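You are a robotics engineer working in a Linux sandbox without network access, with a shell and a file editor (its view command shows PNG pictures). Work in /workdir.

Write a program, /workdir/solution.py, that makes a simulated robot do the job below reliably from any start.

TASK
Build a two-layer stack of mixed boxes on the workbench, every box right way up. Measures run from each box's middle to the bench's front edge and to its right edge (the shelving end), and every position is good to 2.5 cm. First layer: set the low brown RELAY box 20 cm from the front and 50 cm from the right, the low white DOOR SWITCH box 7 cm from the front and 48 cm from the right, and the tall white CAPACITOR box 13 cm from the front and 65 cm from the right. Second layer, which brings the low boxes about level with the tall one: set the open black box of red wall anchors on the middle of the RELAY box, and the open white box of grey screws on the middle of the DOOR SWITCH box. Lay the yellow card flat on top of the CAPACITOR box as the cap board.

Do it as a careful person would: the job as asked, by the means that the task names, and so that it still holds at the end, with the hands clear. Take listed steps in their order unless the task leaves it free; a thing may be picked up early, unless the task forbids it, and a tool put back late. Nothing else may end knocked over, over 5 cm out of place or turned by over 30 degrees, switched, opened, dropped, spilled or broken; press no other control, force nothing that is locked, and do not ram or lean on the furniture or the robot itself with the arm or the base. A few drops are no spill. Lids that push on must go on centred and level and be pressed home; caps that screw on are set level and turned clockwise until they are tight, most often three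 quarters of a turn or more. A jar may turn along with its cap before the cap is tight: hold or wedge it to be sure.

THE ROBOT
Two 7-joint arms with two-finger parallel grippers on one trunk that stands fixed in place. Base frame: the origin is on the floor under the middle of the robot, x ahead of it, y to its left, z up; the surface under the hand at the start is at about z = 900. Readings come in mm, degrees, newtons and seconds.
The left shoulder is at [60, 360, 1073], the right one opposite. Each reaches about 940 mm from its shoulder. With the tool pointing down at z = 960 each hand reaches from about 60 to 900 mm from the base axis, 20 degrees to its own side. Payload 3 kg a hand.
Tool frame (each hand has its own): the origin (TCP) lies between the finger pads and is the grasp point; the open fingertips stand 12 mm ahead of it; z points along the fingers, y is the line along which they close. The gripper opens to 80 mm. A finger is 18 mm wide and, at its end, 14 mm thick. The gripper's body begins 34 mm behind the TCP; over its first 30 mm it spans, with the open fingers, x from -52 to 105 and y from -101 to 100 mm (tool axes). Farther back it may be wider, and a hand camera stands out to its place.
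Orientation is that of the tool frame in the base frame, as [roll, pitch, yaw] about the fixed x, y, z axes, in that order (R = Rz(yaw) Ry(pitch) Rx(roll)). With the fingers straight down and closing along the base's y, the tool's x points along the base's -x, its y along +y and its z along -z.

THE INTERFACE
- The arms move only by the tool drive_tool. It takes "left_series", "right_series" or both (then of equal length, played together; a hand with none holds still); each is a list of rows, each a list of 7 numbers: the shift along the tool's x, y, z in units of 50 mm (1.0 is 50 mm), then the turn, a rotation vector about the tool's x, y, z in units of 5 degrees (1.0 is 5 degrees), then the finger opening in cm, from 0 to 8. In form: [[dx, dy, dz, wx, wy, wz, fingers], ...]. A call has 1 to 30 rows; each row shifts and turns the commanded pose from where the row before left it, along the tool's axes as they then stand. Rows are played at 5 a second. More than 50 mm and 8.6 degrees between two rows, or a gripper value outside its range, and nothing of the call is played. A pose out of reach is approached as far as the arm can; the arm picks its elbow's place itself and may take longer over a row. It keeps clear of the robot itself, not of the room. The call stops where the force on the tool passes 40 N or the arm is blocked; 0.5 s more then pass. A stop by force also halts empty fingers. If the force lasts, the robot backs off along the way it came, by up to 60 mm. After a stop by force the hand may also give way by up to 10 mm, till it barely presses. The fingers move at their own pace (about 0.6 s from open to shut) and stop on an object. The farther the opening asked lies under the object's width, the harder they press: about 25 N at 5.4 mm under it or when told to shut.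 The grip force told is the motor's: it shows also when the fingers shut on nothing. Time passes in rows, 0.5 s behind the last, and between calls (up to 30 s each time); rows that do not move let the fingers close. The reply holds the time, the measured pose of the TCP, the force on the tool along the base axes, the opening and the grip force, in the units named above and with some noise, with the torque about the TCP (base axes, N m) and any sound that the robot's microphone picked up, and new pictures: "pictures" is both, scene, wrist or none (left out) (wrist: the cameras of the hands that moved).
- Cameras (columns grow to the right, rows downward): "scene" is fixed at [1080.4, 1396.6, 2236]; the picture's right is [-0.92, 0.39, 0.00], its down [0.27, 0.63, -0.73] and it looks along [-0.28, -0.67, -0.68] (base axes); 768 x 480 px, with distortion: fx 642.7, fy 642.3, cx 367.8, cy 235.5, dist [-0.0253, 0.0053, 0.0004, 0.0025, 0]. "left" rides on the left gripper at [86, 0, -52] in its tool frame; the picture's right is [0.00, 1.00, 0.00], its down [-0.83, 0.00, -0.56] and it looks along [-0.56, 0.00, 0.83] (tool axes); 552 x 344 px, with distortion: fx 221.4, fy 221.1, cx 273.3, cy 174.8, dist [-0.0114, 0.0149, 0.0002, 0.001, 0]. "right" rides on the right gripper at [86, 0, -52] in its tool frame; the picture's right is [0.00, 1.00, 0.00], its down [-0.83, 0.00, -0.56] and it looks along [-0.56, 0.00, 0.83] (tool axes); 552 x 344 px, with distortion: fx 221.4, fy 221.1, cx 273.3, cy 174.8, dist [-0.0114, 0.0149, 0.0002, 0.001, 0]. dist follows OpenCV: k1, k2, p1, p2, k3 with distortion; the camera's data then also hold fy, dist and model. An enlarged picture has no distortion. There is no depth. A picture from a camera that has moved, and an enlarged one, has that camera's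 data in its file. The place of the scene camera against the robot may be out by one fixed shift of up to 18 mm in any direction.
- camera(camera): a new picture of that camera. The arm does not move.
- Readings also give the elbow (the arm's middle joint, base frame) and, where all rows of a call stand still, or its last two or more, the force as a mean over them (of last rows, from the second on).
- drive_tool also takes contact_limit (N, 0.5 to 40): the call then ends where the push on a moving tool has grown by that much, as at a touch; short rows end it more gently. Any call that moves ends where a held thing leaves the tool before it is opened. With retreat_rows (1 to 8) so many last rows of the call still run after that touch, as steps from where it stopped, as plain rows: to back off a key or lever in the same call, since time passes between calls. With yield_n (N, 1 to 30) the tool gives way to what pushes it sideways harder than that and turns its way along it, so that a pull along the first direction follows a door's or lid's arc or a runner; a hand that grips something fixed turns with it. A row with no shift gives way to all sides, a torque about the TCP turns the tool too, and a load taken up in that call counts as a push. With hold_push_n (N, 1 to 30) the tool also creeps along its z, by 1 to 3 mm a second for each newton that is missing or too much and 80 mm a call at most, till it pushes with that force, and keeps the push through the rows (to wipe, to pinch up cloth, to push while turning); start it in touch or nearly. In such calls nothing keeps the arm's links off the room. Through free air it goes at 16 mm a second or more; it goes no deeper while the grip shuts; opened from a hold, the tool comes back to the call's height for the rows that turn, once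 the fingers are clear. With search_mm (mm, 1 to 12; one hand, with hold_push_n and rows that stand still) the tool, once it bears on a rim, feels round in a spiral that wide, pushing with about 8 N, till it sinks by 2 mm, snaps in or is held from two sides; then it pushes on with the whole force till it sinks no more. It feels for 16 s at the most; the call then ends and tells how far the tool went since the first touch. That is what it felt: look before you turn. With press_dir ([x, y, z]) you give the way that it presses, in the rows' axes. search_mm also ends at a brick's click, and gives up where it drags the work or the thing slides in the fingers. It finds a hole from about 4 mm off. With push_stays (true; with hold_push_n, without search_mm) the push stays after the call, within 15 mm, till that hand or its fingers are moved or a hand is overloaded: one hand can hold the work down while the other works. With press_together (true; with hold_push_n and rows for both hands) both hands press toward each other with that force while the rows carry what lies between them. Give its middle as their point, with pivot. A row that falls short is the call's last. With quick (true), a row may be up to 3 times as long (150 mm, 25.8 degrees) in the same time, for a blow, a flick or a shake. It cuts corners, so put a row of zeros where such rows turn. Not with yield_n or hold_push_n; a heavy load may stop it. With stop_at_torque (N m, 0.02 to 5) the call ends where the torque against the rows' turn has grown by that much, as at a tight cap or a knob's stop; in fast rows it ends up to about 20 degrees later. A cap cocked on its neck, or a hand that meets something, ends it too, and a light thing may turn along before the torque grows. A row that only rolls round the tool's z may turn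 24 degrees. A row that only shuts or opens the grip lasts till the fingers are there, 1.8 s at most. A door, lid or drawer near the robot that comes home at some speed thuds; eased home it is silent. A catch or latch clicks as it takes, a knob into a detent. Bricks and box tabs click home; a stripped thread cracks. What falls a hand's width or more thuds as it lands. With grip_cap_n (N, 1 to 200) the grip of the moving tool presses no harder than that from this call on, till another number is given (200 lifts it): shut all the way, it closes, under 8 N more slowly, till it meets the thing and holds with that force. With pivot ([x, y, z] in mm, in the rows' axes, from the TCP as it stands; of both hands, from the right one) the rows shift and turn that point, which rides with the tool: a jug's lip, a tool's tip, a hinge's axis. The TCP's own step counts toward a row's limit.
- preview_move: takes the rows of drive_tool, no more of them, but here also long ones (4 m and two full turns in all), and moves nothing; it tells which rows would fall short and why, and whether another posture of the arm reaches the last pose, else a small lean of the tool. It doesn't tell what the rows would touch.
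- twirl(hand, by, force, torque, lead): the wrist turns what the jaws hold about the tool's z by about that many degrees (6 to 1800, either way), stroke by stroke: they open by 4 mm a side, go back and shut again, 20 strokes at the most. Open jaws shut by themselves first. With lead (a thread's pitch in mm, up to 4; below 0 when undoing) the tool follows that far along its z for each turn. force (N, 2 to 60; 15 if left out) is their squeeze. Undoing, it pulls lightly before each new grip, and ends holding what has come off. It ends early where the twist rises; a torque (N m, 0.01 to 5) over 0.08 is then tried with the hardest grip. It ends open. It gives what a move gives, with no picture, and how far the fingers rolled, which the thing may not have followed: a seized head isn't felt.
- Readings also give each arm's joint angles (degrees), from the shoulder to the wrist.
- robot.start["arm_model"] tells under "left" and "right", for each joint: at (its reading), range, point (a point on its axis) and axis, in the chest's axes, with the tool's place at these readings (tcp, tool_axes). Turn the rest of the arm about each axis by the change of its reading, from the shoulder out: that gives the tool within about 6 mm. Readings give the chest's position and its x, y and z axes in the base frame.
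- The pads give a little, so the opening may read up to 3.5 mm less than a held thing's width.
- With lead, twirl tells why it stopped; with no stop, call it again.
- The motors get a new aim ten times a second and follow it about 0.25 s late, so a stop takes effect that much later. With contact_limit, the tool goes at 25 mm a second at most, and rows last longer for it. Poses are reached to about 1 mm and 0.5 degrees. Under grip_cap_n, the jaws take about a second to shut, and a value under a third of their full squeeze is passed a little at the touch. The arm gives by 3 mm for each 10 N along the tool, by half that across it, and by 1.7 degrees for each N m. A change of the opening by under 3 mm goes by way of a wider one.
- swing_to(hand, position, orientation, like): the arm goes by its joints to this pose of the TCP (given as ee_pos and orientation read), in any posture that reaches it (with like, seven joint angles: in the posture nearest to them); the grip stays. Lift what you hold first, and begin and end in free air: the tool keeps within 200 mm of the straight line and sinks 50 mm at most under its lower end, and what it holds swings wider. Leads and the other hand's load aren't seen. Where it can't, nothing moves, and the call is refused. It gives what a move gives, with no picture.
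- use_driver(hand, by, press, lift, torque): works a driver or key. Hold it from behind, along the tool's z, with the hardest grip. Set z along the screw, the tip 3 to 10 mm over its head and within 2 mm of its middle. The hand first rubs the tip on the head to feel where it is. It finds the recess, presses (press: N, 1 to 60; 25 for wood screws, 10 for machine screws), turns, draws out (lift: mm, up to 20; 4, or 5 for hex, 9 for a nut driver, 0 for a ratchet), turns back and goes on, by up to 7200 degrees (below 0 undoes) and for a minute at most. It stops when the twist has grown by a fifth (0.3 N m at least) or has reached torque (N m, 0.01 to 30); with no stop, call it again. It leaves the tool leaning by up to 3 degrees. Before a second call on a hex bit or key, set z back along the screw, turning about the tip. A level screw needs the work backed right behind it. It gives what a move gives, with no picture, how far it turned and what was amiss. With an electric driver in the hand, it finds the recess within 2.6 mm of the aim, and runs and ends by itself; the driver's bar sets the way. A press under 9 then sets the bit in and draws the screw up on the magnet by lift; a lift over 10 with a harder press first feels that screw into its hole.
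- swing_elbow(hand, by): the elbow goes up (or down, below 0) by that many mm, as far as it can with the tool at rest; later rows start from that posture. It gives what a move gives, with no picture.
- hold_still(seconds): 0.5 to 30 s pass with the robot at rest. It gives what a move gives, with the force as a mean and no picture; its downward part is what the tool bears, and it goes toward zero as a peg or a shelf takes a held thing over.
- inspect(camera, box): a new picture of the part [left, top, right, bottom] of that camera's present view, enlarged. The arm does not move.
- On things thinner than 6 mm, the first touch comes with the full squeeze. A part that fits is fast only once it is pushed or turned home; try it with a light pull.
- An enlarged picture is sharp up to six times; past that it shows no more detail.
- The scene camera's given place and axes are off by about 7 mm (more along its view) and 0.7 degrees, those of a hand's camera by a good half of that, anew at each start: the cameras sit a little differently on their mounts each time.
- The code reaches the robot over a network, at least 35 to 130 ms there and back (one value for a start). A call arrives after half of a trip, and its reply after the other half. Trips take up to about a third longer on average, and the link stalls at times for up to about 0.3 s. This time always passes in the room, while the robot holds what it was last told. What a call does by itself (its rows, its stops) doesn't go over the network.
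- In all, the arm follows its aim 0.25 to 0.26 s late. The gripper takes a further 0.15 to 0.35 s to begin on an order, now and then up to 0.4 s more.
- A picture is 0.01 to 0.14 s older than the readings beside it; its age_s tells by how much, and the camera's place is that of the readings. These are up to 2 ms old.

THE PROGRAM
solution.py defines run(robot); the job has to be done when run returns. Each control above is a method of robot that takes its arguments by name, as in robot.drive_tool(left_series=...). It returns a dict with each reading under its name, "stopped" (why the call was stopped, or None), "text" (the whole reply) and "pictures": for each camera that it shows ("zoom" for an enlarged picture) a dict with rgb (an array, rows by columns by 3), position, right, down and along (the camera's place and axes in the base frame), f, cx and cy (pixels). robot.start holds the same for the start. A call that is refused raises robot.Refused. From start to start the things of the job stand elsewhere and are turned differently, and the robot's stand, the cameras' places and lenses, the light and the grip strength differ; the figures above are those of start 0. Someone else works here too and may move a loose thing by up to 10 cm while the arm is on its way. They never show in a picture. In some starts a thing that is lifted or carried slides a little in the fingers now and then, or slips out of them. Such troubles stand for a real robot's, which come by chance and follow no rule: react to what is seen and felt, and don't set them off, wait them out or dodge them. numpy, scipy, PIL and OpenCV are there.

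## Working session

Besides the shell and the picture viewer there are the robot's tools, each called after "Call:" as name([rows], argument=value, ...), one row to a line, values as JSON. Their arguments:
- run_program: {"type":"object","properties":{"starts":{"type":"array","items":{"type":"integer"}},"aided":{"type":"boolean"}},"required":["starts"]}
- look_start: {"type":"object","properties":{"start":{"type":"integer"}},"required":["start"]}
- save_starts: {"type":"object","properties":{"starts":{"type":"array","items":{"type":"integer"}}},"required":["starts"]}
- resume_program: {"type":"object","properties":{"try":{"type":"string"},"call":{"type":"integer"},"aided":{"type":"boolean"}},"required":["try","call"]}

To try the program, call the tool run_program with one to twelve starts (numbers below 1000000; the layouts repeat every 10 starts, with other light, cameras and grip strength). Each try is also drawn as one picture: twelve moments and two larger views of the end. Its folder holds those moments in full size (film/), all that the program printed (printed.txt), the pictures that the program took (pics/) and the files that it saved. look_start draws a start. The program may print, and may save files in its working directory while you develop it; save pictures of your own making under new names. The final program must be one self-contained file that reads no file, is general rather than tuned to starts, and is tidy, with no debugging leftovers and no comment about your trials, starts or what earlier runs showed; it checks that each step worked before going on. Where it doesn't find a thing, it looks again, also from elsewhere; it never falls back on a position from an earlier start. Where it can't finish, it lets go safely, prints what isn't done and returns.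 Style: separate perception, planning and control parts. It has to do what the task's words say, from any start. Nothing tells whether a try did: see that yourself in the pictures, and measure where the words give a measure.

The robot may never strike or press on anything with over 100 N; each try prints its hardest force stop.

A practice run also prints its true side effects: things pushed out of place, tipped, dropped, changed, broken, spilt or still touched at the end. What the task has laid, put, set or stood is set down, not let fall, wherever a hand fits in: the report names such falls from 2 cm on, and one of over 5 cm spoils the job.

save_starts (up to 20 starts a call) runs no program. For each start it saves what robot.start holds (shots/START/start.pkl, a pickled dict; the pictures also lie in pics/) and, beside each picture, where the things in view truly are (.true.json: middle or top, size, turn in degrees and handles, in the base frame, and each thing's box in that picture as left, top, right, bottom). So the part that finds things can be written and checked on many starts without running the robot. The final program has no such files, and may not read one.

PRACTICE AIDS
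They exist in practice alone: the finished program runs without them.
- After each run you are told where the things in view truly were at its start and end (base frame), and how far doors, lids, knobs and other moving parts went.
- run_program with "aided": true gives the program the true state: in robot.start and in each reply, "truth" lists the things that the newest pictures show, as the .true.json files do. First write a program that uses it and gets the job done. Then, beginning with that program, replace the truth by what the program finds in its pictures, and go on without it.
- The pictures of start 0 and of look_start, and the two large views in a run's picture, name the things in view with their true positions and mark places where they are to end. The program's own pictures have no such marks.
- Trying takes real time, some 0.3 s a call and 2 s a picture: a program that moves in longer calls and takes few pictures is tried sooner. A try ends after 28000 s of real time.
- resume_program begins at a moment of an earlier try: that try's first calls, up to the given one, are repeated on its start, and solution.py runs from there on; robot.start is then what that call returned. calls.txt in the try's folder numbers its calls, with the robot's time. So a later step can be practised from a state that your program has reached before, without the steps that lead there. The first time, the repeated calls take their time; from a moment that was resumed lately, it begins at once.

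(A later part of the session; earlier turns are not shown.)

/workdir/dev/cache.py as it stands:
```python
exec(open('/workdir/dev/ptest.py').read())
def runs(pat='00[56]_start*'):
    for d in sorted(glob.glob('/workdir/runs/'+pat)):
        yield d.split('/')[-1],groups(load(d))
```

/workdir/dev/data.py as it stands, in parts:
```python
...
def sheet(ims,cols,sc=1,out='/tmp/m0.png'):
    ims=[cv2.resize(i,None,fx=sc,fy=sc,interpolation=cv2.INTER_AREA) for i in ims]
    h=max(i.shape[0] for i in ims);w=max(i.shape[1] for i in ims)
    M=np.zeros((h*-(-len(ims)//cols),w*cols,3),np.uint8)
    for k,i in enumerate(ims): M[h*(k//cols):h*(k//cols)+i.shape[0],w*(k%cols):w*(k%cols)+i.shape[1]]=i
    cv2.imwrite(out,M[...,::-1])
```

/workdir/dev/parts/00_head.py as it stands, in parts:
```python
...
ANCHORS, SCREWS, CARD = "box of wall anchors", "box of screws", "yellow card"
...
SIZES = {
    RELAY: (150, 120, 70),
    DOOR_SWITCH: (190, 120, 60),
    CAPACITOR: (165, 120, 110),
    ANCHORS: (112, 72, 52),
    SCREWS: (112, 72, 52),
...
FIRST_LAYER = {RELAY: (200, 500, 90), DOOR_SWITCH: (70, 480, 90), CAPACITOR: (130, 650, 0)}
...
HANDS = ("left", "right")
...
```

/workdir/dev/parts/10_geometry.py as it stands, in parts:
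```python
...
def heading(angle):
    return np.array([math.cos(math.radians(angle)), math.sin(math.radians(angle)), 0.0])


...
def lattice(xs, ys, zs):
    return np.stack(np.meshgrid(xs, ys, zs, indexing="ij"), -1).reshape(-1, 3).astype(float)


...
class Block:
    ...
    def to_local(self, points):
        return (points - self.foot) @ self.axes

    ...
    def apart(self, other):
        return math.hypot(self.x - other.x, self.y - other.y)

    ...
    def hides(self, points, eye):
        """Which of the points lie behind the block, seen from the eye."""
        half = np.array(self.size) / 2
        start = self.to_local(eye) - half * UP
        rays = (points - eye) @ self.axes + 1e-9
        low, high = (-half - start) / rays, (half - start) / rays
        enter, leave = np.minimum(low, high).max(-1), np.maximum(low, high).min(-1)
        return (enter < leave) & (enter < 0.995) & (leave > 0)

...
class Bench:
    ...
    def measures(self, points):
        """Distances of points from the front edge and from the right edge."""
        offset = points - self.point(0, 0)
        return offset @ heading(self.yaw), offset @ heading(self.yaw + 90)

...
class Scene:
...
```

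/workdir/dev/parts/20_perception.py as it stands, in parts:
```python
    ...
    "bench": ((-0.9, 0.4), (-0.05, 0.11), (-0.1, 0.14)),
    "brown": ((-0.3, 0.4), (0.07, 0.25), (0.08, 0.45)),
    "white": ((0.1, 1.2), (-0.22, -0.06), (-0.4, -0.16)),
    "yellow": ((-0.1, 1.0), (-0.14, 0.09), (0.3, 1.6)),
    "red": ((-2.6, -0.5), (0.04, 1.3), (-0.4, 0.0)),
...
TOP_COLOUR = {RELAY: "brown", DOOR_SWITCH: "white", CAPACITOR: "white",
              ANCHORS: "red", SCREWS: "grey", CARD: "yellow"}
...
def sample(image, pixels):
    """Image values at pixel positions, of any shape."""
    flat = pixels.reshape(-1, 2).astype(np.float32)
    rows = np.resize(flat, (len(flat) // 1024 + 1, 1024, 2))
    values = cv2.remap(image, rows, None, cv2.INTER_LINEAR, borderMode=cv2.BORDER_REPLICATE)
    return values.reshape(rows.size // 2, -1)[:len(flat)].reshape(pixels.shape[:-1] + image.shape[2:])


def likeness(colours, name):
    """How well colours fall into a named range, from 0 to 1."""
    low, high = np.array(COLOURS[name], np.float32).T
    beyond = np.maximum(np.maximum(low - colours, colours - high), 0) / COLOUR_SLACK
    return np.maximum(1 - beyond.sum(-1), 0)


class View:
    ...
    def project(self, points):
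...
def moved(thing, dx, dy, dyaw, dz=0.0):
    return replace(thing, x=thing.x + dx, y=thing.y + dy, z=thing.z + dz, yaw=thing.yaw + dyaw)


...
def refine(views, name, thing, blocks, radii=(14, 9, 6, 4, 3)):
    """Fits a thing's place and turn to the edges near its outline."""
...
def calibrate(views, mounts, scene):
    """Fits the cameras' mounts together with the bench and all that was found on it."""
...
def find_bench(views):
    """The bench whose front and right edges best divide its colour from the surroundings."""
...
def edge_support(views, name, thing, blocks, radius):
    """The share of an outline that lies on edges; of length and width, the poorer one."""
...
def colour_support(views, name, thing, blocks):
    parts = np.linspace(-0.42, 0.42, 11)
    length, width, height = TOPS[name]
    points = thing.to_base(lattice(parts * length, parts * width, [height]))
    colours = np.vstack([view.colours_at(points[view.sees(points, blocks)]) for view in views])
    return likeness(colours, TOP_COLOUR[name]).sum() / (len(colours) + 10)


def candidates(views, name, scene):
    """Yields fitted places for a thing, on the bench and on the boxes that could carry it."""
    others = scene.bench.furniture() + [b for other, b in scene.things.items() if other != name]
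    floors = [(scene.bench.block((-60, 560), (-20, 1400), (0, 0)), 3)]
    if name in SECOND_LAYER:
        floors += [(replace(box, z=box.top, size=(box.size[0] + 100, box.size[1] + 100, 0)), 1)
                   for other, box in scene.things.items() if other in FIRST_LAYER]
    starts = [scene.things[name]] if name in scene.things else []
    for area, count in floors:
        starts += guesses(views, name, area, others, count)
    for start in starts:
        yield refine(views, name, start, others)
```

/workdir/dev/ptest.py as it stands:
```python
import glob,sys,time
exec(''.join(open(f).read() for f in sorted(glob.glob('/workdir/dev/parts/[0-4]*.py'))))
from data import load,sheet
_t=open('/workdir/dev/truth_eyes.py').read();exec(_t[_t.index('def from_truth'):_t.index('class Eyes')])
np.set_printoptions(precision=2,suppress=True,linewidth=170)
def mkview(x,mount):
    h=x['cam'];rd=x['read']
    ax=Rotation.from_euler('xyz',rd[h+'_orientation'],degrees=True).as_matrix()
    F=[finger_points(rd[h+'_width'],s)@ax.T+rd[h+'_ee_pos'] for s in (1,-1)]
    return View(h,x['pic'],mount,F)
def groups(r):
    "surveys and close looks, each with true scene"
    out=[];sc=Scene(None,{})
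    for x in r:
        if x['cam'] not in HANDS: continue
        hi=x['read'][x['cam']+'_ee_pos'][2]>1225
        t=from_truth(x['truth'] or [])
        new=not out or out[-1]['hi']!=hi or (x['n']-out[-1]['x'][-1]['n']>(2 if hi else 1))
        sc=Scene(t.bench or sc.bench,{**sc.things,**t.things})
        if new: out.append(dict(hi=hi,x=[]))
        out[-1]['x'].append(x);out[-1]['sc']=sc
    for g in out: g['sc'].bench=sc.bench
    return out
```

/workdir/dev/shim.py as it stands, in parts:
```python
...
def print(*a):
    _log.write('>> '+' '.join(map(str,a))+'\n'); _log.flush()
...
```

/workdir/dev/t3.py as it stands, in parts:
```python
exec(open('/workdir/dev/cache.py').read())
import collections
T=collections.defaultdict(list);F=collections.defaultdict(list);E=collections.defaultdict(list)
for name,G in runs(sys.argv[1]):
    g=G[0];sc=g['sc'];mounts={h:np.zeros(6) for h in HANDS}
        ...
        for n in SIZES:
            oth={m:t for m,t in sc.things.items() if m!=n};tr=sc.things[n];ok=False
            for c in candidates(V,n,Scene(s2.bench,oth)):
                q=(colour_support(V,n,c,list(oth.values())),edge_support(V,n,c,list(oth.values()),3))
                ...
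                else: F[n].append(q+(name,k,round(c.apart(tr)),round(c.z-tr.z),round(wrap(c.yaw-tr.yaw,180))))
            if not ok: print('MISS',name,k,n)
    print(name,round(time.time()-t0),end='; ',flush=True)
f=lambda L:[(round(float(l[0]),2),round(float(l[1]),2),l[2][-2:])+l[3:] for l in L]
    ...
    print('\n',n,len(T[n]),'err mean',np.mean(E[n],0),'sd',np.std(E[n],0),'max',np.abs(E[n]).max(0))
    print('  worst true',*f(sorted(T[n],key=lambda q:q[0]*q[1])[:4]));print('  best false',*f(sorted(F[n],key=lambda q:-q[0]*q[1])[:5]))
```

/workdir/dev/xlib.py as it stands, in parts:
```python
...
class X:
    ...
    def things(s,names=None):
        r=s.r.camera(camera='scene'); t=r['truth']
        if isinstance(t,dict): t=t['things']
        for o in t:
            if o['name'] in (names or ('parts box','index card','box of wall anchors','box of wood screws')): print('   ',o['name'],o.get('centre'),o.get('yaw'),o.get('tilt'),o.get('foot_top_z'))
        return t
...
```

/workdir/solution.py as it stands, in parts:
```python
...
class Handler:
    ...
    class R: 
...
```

```bash
cd /workdir/dev && python - <<'E'
p='parts/10_geometry.py';s=open(p).read()
s=s.replace("return (enter < leave) & (enter < 0.995) & (leave > 0)","return (enter < leave) & (leave > 0) & ((1 - enter) * np.linalg.norm(rays, axis=-1) > 1)")
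open(p,'w').write(s)
p='parts/20_perception.py';s=open(p).read()
s=s.replace('"brown": ((-0.3, 0.4)','"brown": ((-0.6, 0.4)').replace('"white": ((0.1, 1.2)','"white": ((-0.05, 1.2)').replace('"yellow": ((-0.1, 1.0), (-0.14, 0.09), (0.3, 1.6))','"yellow": ((-0.2, 1.0), (-0.16, 0.07), (0.2, 1.6))')
s=s.replace('''    return likeness(colours, TOP_COLOUR[name]).sum() / (len(colours) + 10)''','''    tape = likeness(colours, "brown").sum() if TOP_COLOUR[name] == "white" else 0
    return likeness(colours, TOP_COLOUR[name]).sum() / (len(colours) - 0.8 * tape + 10)''')
s=s.replace('''    for start in starts:
        yield refine(views, name, start, others)
''','''    for start in starts:
        thing = refine(views, name, start, others)
        if min(scene.bench.measures(thing.foot)) > 0:
            yield thing
''')
open(p,'w').write(s)
s=open('t3.py').read()
s=s.replace("ok=False\n","ok=False;nf=len(F[n])\n").replace("            if not ok: print('MISS',name,k,n)","""            if not ok: print('MISS',name,k,n)
            else: R[n].append((max([f[0]**.5*f[1] for f in F[n][nf:]]+[0])/(T[n][-1][0]**.5*T[n][-1][1]),0,name,k))""").replace("for name,G in","R=collections.defaultdict(list)\nfor name,G in").replace("q[0]*q[1]","q[0]**.5*q[1]")
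s+="    print('  ratio',*f(sorted(R[n])[::-1][:4]));print('  far false',*f(sorted([q for q in F[n] if q[4]>100],key=lambda q:-q[0]**.5*q[1])[:3]))\n"
open('t3.py','w').write(s)
E
(python t3.py '006_start2[0-4]' > /tmp/a.txt &  python t3.py '006_start2[5-9]' > /tmp/b.txt; wait); cat /tmp/a.txt /tmp/b.txt
```

```text
006_start20 41; 006_start21 25; 006_start22 28; 006_start23 25; 006_start24 27; 
 RELAY box 42 err mean [ 0.26 -0.38  0.17] sd [0.43 0.69 0.29] max [1.32 1.49 0.71]
  worst true (0.73, 0.87, '21', 19) (0.76, 0.86, '24', 28) (0.72, 0.91, '24', 14) (0.77, 0.88, '24', 19)
  best false (0.82, 0.57, '20', 22, 43, 1, 1) (0.81, 0.57, '23', 9, 44, 0, 1) (0.82, 0.52, '24', 9, 43, 1, 0) (0.75, 0.52, '21', 9, 44, 0, 0) (0.82, 0.49, '20', 15, 44, 1, 1)
  ratio (0.55, 0.0, '20', 22) (0.53, 0.0, '23', 9) (0.51, 0.0, '20', 15) (0.51, 0.0, '21', 9)
  far false (0.1, 0.77, '23', 19, 141, 0, 0) (0.07, 0.79, '21', 19, 140, 0, -1) (0.08, 0.68, '24', 19, 135, 1, 0)

 DOOR SWITCH box 42 err mean [-0.04  0.06  0.09] sd [0.38 0.88 0.13] max [0.7  1.73 0.34]
  worst true (0.73, 0.76, '22', 22) (0.71, 0.83, '22', 27) (0.71, 0.85, '24', 28) (0.71, 0.86, '20', 32)
  best false (0.9, 0.62, '20', 22, 54, 1, 1) (0.9, 0.53, '20', 27, 55, 1, 1) (0.9, 0.53, '24', 9, 28, 1, 0) (0.91, 0.51, '24', 9, 55, 1, 1) (0.9, 0.5, '23', 9, 55, 0, 0)
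  ratio (0.74, 0.0, '20', 22) (0.62, 0.0, '22', 22) (0.6, 0.0, '20', 27) (0.59, 0.0, '24', 23)
  far false (0.77, 0.29, '24', 19, 208, 1, 89) (0.77, 0.28, '24', 28, 208, 1, 89)

 CAPACITOR box 42 err mean [-0.09 -0.32  0.02] sd [0.8  0.42 0.14] max [2.05 1.18 0.42]
  worst true (0.33, 0.95, '22', 27) (0.68, 0.94, '24', 28) (0.7, 0.96, '21', 24) (0.73, 0.97, '23', 24)
  best false (0.88, 0.74, '23', 14, 48, 0, 0) (0.89, 0.71, '24', 23, 34, 1, 90) (0.9, 0.71, '24', 19, 49, 1, 0) (0.87, 0.72, '20', 32, 48, 1, 0) (0.88, 0.71, '23', 19, 48, 0, 0)
  ratio (0.75, 0.0, '24', 14) (0.75, 0.0, '24', 23) (0.74, 0.0, '23', 14) (0.74, 0.0, '21', 24)
  far false (0.57, 0.44, '22', 27, 107, 1, -4) (0.44, 0.5, '22', 27, 149, 1, 89)

 box of wall anchors 42 err mean [-0.34 -0.76 -0.46] sd [0.76 0.54 0.66] max [1.79 2.16 2.01]
  worst true (0.87, 0.78, '20', 12) (0.82, 0.81, '24', 6) (0.8, 0.84, '24', 3) (0.86, 0.81, '20', 15)
  best false (0.67, 0.68, '23', 3, 24, 0, -7) (0.63, 0.66, '20', 3, 19, 1, -3) (0.74, 0.6, '21', 0, 33, 0, 1) (0.6, 0.66, '23', 0, 26, 0, 8) (0.67, 0.62, '23', 3, 28, 0, 3)
  ratio (0.66, 0.0, '20', 3) (0.66, 0.0, '23', 3) (0.62, 0.0, '20', 12) (0.62, 0.0, '20', 19)
  far false (0.24, 0.39, '21', 3, 114, 110, 2) (0.25, 0.33, '20', 15, 108, 110, -11) (0.25, 0.32, '20', 6, 110, 110, -9)

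 box of screws 42 err mean [1.22 1.69 0.41] sd [0.76 0.82 0.59] max [2.53 3.96 1.58]
  worst true (0.7, 0.94, '21', 24) (0.95, 0.81, '20', 3) (0.7, 0.95, '24', 23) (0.72, 0.94, '22', 22)
  best false (0.79, 0.68, '21', 14, 32, 0, -2) (0.7, 0.68, '24', 14, 25, 1, -2) (0.74, 0.64, '21', 6, 32, 0, -3) (0.7, 0.62, '20', 6, 26, 1, -1) (0.7, 0.62, '20', 12, 26, 1, -1)
  ratio (0.68, 0.0, '21', 14) (0.64, 0.0, '24', 14) (0.62, 0.0, '21', 6) (0.62, 0.0, '20', 3)
  far false (0.29, 0.8, '23', 14, 230, 70, 0) (0.46, 0.53, '21', 3, 622, 110, -89) (0.46, 0.47, '21', 6, 621, 110, -88)

 yellow card 42 err mean [-0.25 -0.28  0.08] sd [1.4  1.16 0.36] max [2.88 2.07 0.83]
  worst true (0.92, 0.88, '23', 14) (0.92, 0.88, '23', 3) (0.92, 0.88, '23', 6) (0.92, 0.88, '23', 19)
  best false (0.79, 0.27, '21', 14, 34, 0, 0) (0.87, 0.24, '22', 9, 14, 1, 0) (0.79, 0.23, '21', 3, 34, 0, 0) (0.89, 0.2, '22', 22, 15, 1, 0) (0.81, 0.2, '21', 9, 34, 0, 0)
  ratio (0.26, 0.0, '21', 14) (0.24, 0.0, '22', 9) (0.23, 0.0, '21', 3) (0.2, 0.0, '24', 6)
  far false (0.0, 0.76, '24', 6, 731, 60, -46) (0.0, 0.17, '20', 19, 512, 60, 90) (0.0, 0.67, '20', 22, 391, 70, 0)
006_start25 28; 006_start26 25; 006_start27 28; 006_start28 25; 006_start29 28; 
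 RELAY box 38 err mean [ 0.13 -0.41  0.23] sd [0.49 0.46 0.19] max [1.17 1.64 0.6 ]
  worst true (0.69, 0.85, '28', 19) (0.61, 0.93, '29', 27) (0.68, 0.9, '29', 17) (0.73, 0.87, '25', 27)
  best false (0.86, 0.53, '27', 9, 44, -1, 0) (0.66, 0.54, '26', 9, 43, 0, 0) (0.83, 0.48, '28', 9, 45, 1, 0) (0.81, 0.47, '25', 12, 43, 1, 0) (0.79, 0.45, '29', 12, 43, 2, 1)
  ratio (0.53, 0.0, '27', 9) (0.52, 0.0, '25', 27) (0.51, 0.0, '26', 9) (0.47, 0.0, '25', 12)
  far false (0.1, 0.72, '25', 27, 138, 1, 1) (0.07, 0.79, '26', 19, 142, 0, 1) (0.12, 0.58, '29', 27, 135, 2, 0)

 DOOR SWITCH box 38 err mean [ 0.62 -0.24  0.25] sd [0.57 0.71 0.2 ] max [1.6  1.49 0.61]
  worst true (0.69, 0.85, '27', 21) (0.64, 0.89, '27', 26) (0.62, 0.93, '25', 27) (0.64, 0.92, '27', 19)
  best false (0.86, 0.58, '27', 14, 55, -1, 0) (0.88, 0.58, '28', 14, 28, 1, 1) (0.87, 0.58, '29', 12, 28, 2, 0) (0.73, 0.62, '29', 22, 27, 2, 0) (0.88, 0.56, '26', 14, 55, 0, 1)
  ratio (0.67, 0.0, '27', 14) (0.64, 0.0, '29', 22) (0.61, 0.0, '27', 9) (0.61, 0.0, '28', 19)
  far false (0.8, 0.3, '28', 19, 217, 1, 89) (0.79, 0.28, '29', 27, 218, 2, 90) (0.73, 0.26, '25', 27, 208, 1, 90)

 CAPACITOR box 38 err mean [-0.72  0.02  0.17] sd [0.59 0.55 0.18] max [1.77 1.13 0.48]
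  worst true (0.35, 0.94, '29', 27) (0.45, 0.9, '25', 27) (0.75, 0.97, '27', 26) (0.77, 0.95, '26', 24)
  best false (0.87, 0.79, '29', 22, 34, 2, 90) (0.85, 0.75, '29', 17, 34, 2, -90) (0.89, 0.72, '29', 12, 34, 2, 90) (0.87, 0.72, '26', 19, 47, 0, 0) (0.9, 0.7, '25', 17, 50, 1, 0)
  ratio (0.8, 0.0, '29', 22) (0.79, 0.0, '29', 12) (0.78, 0.0, '29', 17) (0.77, 0.0, '25', 12)
  far false (0.45, 0.56, '29', 27, 184, 2, 0) (0.42, 0.54, '25', 27, 205, 1, -89) (0.43, 0.49, '29', 27, 208, 2, 90)

 box of wall anchors 38 err mean [-1.    0.02 -0.43] sd [0.81 0.57 0.7 ] max [2.69 1.1  2.  ]
  worst true (0.82, 0.81, '27', 6) (0.84, 0.83, '27', 0) (0.73, 0.93, '29', 17) (0.72, 0.93, '28', 19)
  best false (0.61, 0.75, '26', 3, 28, 0, -1) (0.59, 0.74, '26', 9, 27, 0, -3) (0.86, 0.59, '28', 6, 25, 1, 0) (0.61, 0.68, '26', 6, 28, 0, -2) (0.6, 0.67, '26', 0, 28, 0, -2)
  ratio (0.66, 0.0, '26', 3) (0.65, 0.0, '26', 9) (0.63, 0.0, '27', 6) (0.62, 0.0, '28', 6)
  far false (0.58, 0.55, '28', 14, 346, -68, -90) (0.21, 0.75, '29', 22, 142, -9, -89) (0.51, 0.47, '27', 26, 381, -70, 50)

 box of screws 38 err mean [1.06 1.52 0.3 ] sd [1.29 0.92 0.38] max [3.01 3.47 1.36]
  worst true (0.65, 0.95, '26', 24) (0.67, 0.94, '25', 22) (0.69, 0.93, '27', 21) (0.73, 0.91, '29', 27)
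  best false (0.67, 0.69, '29', 9, 30, 2, -1) (0.57, 0.75, '25', 27, 77, -59, 90) (0.79, 0.61, '26', 14, 27, 0, 2) (0.82, 0.59, '27', 14, 29, -1, 1) (0.64, 0.65, '29', 0, 31, 2, -1)
  ratio (0.72, 0.0, '25', 27) (0.66, 0.0, '29', 9) (0.63, 0.0, '27', 14) (0.62, 0.0, '29', 0)
  far false (0.48, 0.55, '26', 6, 600, 110, -90) (0.48, 0.55, '26', 3, 600, 110, -90) (0.44, 0.5, '28', 6, 685, 110, -90)

 yellow card 38 err mean [-0.56  0.33  0.35] sd [1.19 1.1  0.4 ] max [2.73 1.97 1.07]
  worst true (0.64, 0.96, '25', 0) (0.65, 0.96, '25', 9) (0.69, 0.96, '25', 22) (0.93, 0.91, '26', 3)
  best false (0.86, 0.56, '25', 6, 22, 1, 0) (0.86, 0.48, '25', 3, 22, 1, 0) (0.86, 0.48, '25', 17, 22, 1, 0) (0.61, 0.56, '25', 22, 21, 1, 0) (0.86, 0.42, '25', 12, 22, 1, 0)
  ratio (0.58, 0.0, '25', 6) (0.54, 0.0, '25', 22) (0.5, 0.0, '25', 3) (0.5, 0.0, '25', 17)
  far false (0.02, 0.44, '29', 6, 673, 60, -2) (0.0, 0.43, '25', 0, 877, 1, -8) (0.0, 0.47, '25', 9, 878, 1, -8)
```

```bash
cd /workdir/dev && cat > t4.py <<'E'
exec(open('/workdir/dev/cache.py').read())
import collections
rng=np.random.default_rng(0)
T=collections.defaultdict(list);F=collections.defaultdict(list)
for name,G in runs(sys.argv[1]):
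    g=G[0];sc=g['sc'];mounts={h:np.zeros(6) for h in HANDS}
    V=[mkview(x,mounts[x['cam']]) for x in g['x']]
    s2=calibrate(V,mounts,Scene(find_bench(V),sc.things));dz=s2.bench.z-900
    j=0
    for k,g in enumerate(G):
        if g['hi']: j=0;continue
        j+=1
        sc=g['sc'];V=[mkview(x,mounts[x['cam']]) for x in g['x']]
        tcp=np.mean([x['read'][x['cam']+'_ee_pos'] for x in g['x']],0)
        n=min([m for m in SIZES if (m in FIRST_LAYER)==(len(V)==2)],key=lambda m:np.linalg.norm((sc.things[m].foot-tcp)[:2]))
        tr=moved(sc.things[n],0,0,0,dz);oth=[t for m,t in sc.things.items() if m!=n]
        if j>3: continue
        for rep in range(3):
            c=refine(V,n,moved(tr,*rng.normal(0,[2,2,1])),oth)
            T[n,j].append([edge_support(V,n,c,oth,3),*tr.to_local(c.foot)[:2],c.yaw-tr.yaw,int(name[-2:])])
        for rep in range(8):
            a=rng.uniform(0,360) if rep>3 else tr.yaw+90*rep
            e=moved(tr,*(rng.uniform(22,90)*heading(a))[:2],rng.normal(0,2));c=refine(V,n,e,oth)
            if c.apart(e)<10 and abs(c.yaw-e.yaw)<6: F[n,j].append(edge_support(V,n,c,oth,3))
for key in T:
    t=np.array(T[key]);print(key,len(t),'support min/5%/med',np.percentile(t[:,0],[0,5,50]),'err mean',t[:,1:4].mean(0),'sd',t[:,1:4].std(0),'max',np.abs(t[:,1:4]).max(0),'false 50/90/max',np.percentile(F[key],[50,90,100]))
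print(np.array(T[CARD,2])[::3])
E
python t4.py '006_start2*'
```

```text
('RELAY box', 1) 51 support min/5%/med [0.93 0.93 0.97] err mean [ 0.   -0.4   0.15] sd [0.45 0.64 0.37] max [1.21 1.28 0.88] false 50/90/max [0.14 0.31 0.44]
('RELAY box', 2) 51 support min/5%/med [0.85 0.86 0.9 ] err mean [-0.1  -0.36  0.25] sd [0.49 0.69 0.45] max [1.09 1.42 0.99] false 50/90/max [0.18 0.38 0.66]
('DOOR SWITCH box', 1) 30 support min/5%/med [0.92 0.92 0.96] err mean [-0.1  -0.17  0.04] sd [0.58 0.63 0.29] max [1.19 1.23 0.59] false 50/90/max [0.17 0.45 0.53]
('DOOR SWITCH box', 2) 30 support min/5%/med [0.86 0.86 0.9 ] err mean [-0.47  0.02 -0.07] sd [0.7  0.47 0.29] max [1.59 0.96 0.55] false 50/90/max [0.38 0.49 0.63]
('CAPACITOR box', 1) 30 support min/5%/med [0.89 0.89 0.94] err mean [-0.22  0.3   0.17] sd [0.6  0.37 0.59] max [1.32 1.05 1.4 ] false 50/90/max [0.17 0.26 0.49]
('CAPACITOR box', 2) 30 support min/5%/med [0.89 0.89 0.94] err mean [-0.22  0.35  0.2 ] sd [0.67 0.33 0.79] max [1.35 0.87 1.91] false 50/90/max [0.4  0.5  0.63]
('box of wall anchors', 1) 30 support min/5%/med [0.83 0.83 0.83] err mean [-1.82  0.16 -0.58] sd [1.31 0.95 0.67] max [4.07 1.62 2.38] false 50/90/max [0.28 0.62 0.75]
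('box of wall anchors', 2) 30 support min/5%/med [0.75 0.75 0.83] err mean [-2.57  0.11 -0.26] sd [2.2  1.06 0.3 ] max [6.91 1.62 0.84] false 50/90/max [0.36 0.66 0.75]
('box of wall anchors', 3) 30 support min/5%/med [0.   0.   0.71] err mean [-1.23 -0.19 -0.44] sd [5.28 4.61 1.67] max [10.59 11.43  3.84] false 50/90/max [0.2  0.67 0.8 ]
('box of screws', 1) 30 support min/5%/med [0.83 0.83 0.83] err mean [0.49 1.71 0.19] sd [0.95 0.74 0.21] max [2.21 2.44 0.56] false 50/90/max [0.26 0.54 0.75]
('box of screws', 2) 30 support min/5%/med [0.83 0.83 0.83] err mean [0.27 1.61 0.11] sd [0.92 0.74 0.18] max [1.9  2.4  0.44] false 50/90/max [0.27 0.55 0.75]
('box of screws', 3) 30 support min/5%/med [0.57 0.67 0.71] err mean [-0.41  1.97  0.59] sd [1.03 0.96 0.98] max [2.41 5.55 4.38] false 50/90/max [0.18 0.6  0.67]
('yellow card', 1) 36 support min/5%/med [0.85 0.85 0.88] err mean [ 0.17 -0.24  0.18] sd [1.34 1.38 0.31] max [2.72 3.14 0.71] false 50/90/max [0.19 0.5  0.52]
('yellow card', 2) 33 support min/5%/med [0.88 0.88 0.88] err mean [-0.12 -0.54  0.19] sd [1.28 1.02 0.3 ] max [1.79 2.01 0.72] false 50/90/max [0.17 0.51 0.6 ]
('yellow card', 3) 33 support min/5%/med [0.88 0.88 0.88] err mean [-0.05 -0.51  0.17] sd [1.27 0.97 0.31] max [1.92 1.71 0.76] false 50/90/max [0.22 0.54 0.6 ]
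[[ 0.88 -1.3  -1.34  0.34 20.  ]
 [ 0.88  1.39 -0.58  0.29 21.  ]
 [ 0.88  0.35  0.58 -0.15 22.  ]
 [ 0.88 -0.99 -0.62 -0.23 23.  ]
 [ 0.88 -1.14 -1.5   0.13 24.  ]
 [ 0.88 -1.12 -2.01 -0.24 24.  ]
 [ 0.88 -1.79 -1.65  0.48 25.  ]
 [ 0.88 -1.11 -0.47  0.53 26.  ]
 [ 0.88  1.31 -0.46  0.15 27.  ]
 [ 0.88  1.63  1.14  0.71 28.  ]
 [ 0.88  1.46  1.01  0.15 29.  ]]
```

```bash
cd /workdir/dev && python - <<'E'
exec(open('/workdir/dev/cache.py').read())
ims=[]
for name,G in runs('006_start2[0458]'):
    g=G[0];sc=g['sc'];mounts={h:np.zeros(6) for h in HANDS}
    V=[mkview(x,mounts[x['cam']]) for x in g['x']]
    s2=calibrate(V,mounts,Scene(find_bench(V),sc.things))
    x=G[-4]['x'][0];v=mkview(x,mounts[x['cam']]);rd=x['read'];h=x['cam']
    ax=Rotation.from_euler('xyz',rd[h+'_orientation'],degrees=True).as_matrix()
    print(name,rd[h+'_ee_pos'],rd[h+'_width'],(x['pic']['position']-np.array(rd[h+'_ee_pos']))@ax,mounts[h])
    im=cv2.resize(x['pic']['rgb'][215:325,110:440],None,fx=5,fy=5,interpolation=cv2.INTER_CUBIC)
    for s in (1,-1):
        w=rd[h+'_width']/2
        for a,b in (([9,w,12],[-9,w,12]),([-9,w,12],[-9,w,-6]),([9,w,12],[9,w,-6]),([9,w,12],[9,w+14,12]),([9,w,-6],[-9,w,-6])):
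            P=(np.array([a,b])*[1,s,1])@ax.T+rd[h+'_ee_pos'];uv=((v.project(P)-[110,215])*5+2).astype(int)
            cv2.line(im,tuple(uv[0]),tuple(uv[1]),(0,255,0),1)
    ims.append(im)
sheet(ims,1,0.9)
E
```

```text
006_start20 [587.0, 463.2, 926.1] 80.1 [ 87.12  -0.6  -51.1 ] [-5.16  1.9  -0.85 -0.06  0.19 -0.02]
006_start24 [640.4, 615.1, 923.3] 79.8 [ 86.01   1.14 -50.75] [-4.5   0.42  2.77 -0.48  0.2   0.19]
006_start25 [519.6, 496.3, 922.8] 80.0 [ 87.07  -1.2  -51.  ] [-2.49  2.21  0.1   0.06  0.18  0.02]
006_start28 [574.2, 399.0, 924.7] 80.0 [ 86.24  -1.29 -51.14] [-1.21  3.36 -3.72  0.05 -0.    0.29]
```

View /tmp/m0.png

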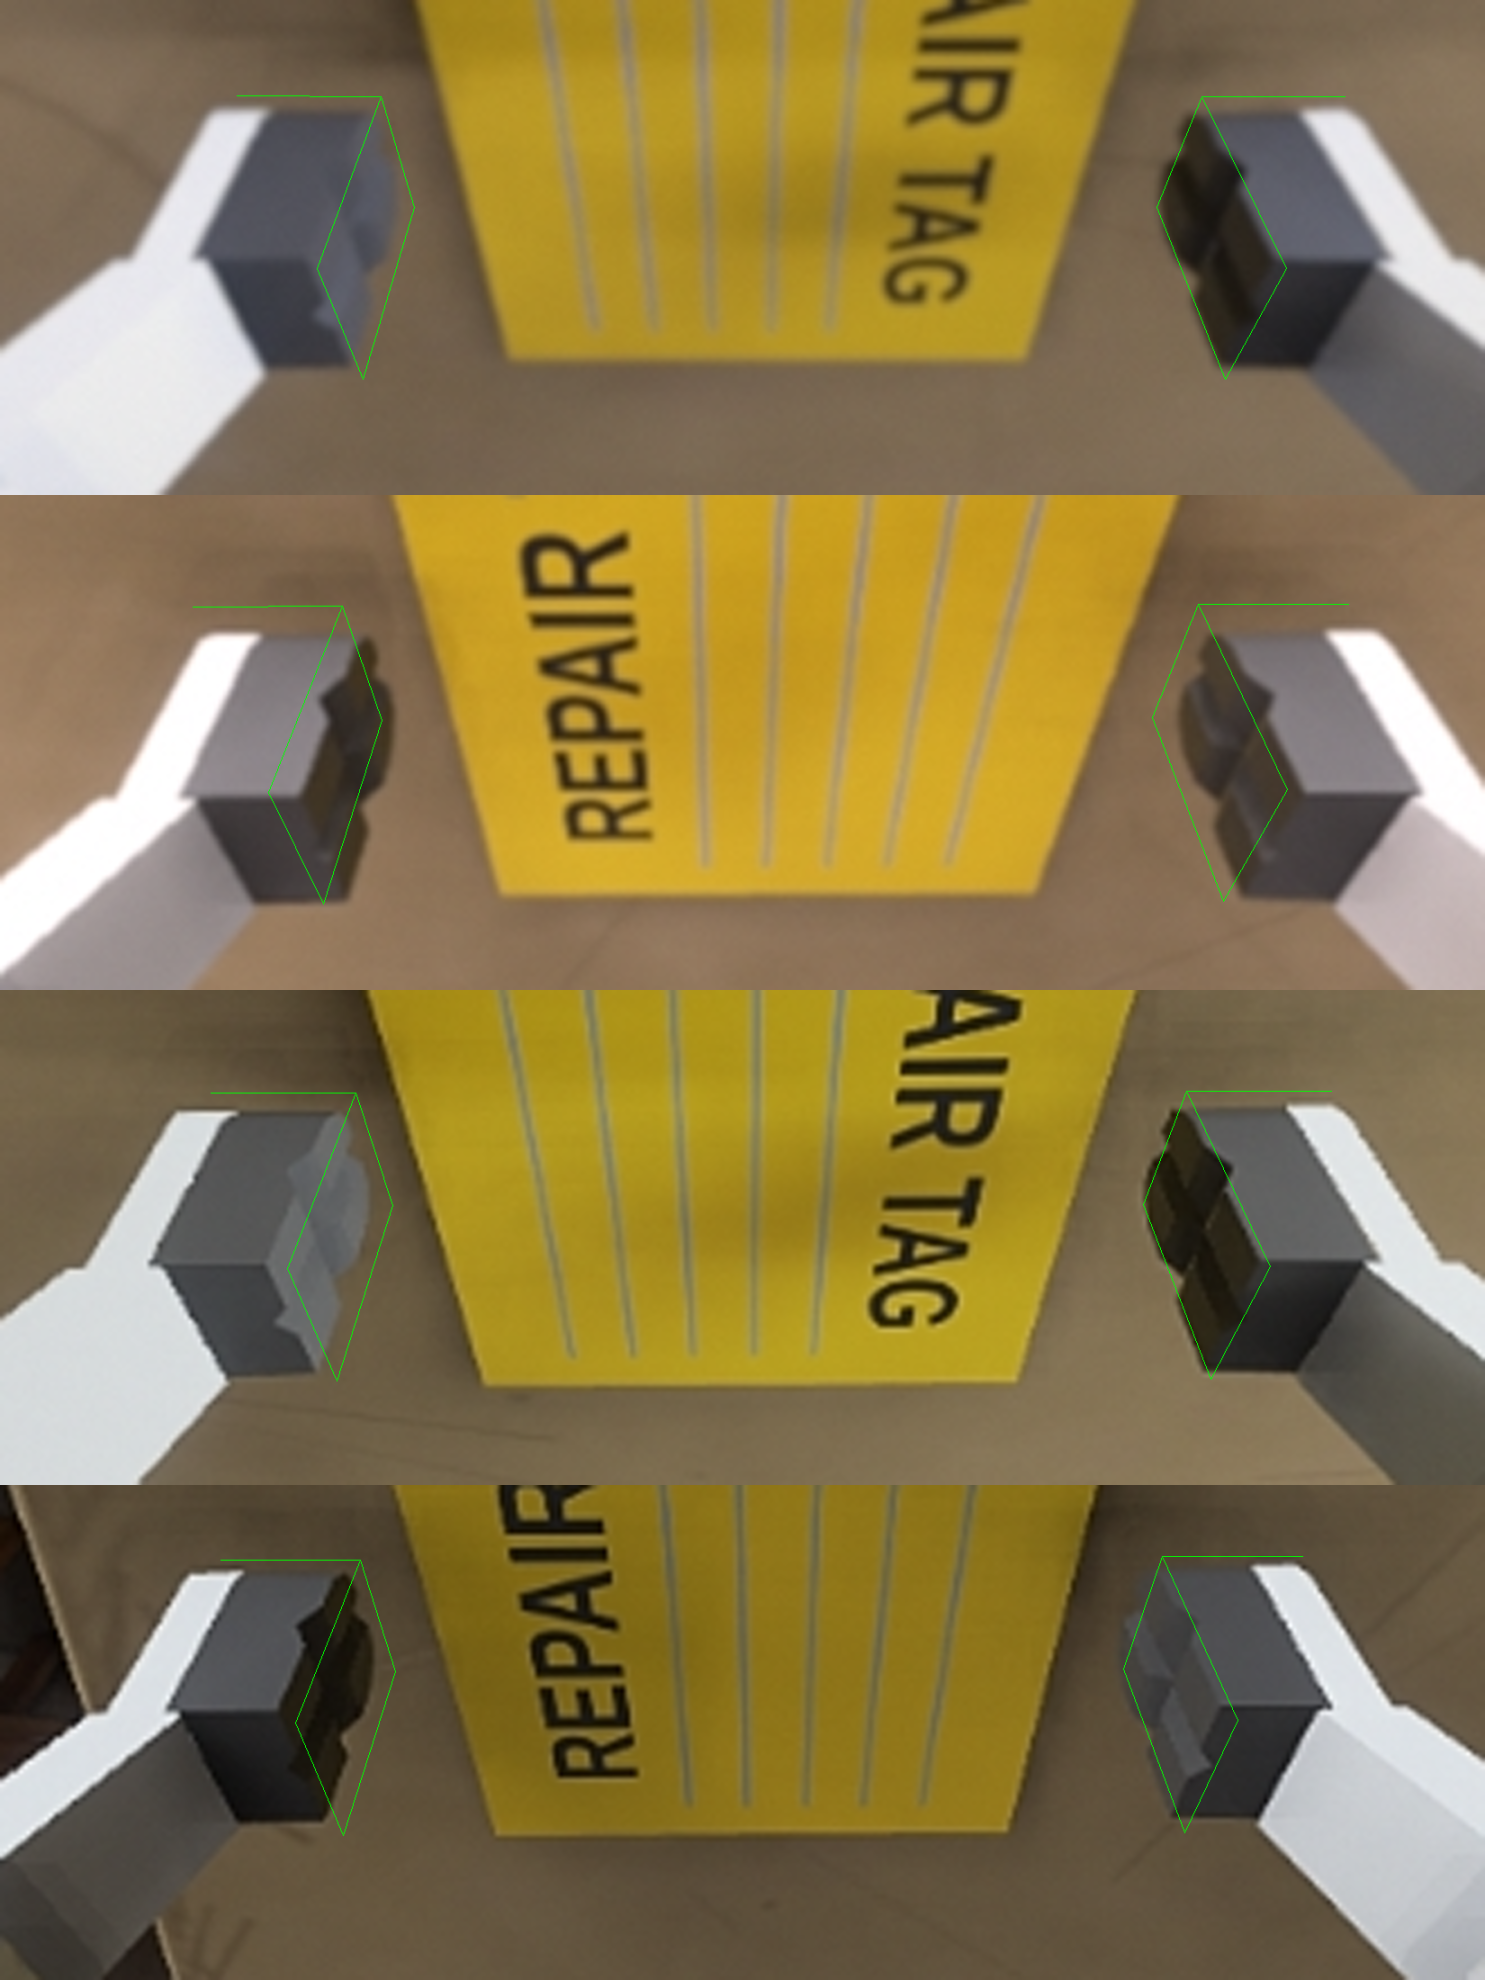

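```bash
cd /workdir/dev && python - <<'E'
exec(open('/workdir/dev/cache.py').read())
ys=np.arange(-6,30,.1);zs=np.arange(-25,18,.1);acc=[]
for name,G in runs('006_start2*'):
    g=G[0];sc=g['sc'];mounts={h:np.zeros(6) for h in HANDS}
    V=[mkview(x,mounts[x['cam']]) for x in g['x']]
    s2=calibrate(V,mounts,Scene(find_bench(V),sc.things))
    for x,v in list(zip(g['x'],V))[2:4]:
        rd=x['read'];h=x['cam'];ax=Rotation.from_euler('xyz',rd[h+'_orientation'],degrees=True).as_matrix()
        ims=[]
        for s in (1,-1):
            P=(lattice([8.7],ys+rd[h+'_width']/2,zs)*[1,s,1])@ax.T+rd[h+'_ee_pos']
            ims.append(sample(x['pic']['rgb'],v.project(P)).reshape(len(ys),len(zs),3).transpose(1,0,2)[::-1].copy())
        acc+=ims
def grid(im):
    im=im.astype(np.uint8).copy()
    for y in range(-5,30,5): cv2.line(im,(int((y+6)*10),0),(int((y+6)*10),430),(0,255,0) if y else (255,0,0),1)
    for z in range(-25,18,5): cv2.line(im,(0,int((17.9-z)*10)),(360,int((17.9-z)*10)),(0,255,0) if z else (255,0,0),1)
    return im
M=np.mean(acc,0)
sheet([grid(M)]+[grid(a) for a in acc[:7]],4)
g=cv2.GaussianBlur(np.log(M.mean(2)),(0,0),3)
for z in (-3,0,3,6,9):
    d=np.gradient(g[int((17.9-z)*10)]);print(z,ys[d.argmax()].round(1),ys[170+d[170:].argmin()].round(1))
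for y in (4,7,12):
    d=np.abs(np.gradient(g[:,int((y+6)*10)]));print(y,17.9-d[:120].argmax()/10)
E
```

```text
-3 8.8 15.8
0 8.9 15.7
3 8.9 15.8
6 8.7 14.5
9 9.0 15.6
4 9.999999999999998
7 9.999999999999998
12 10.2
```

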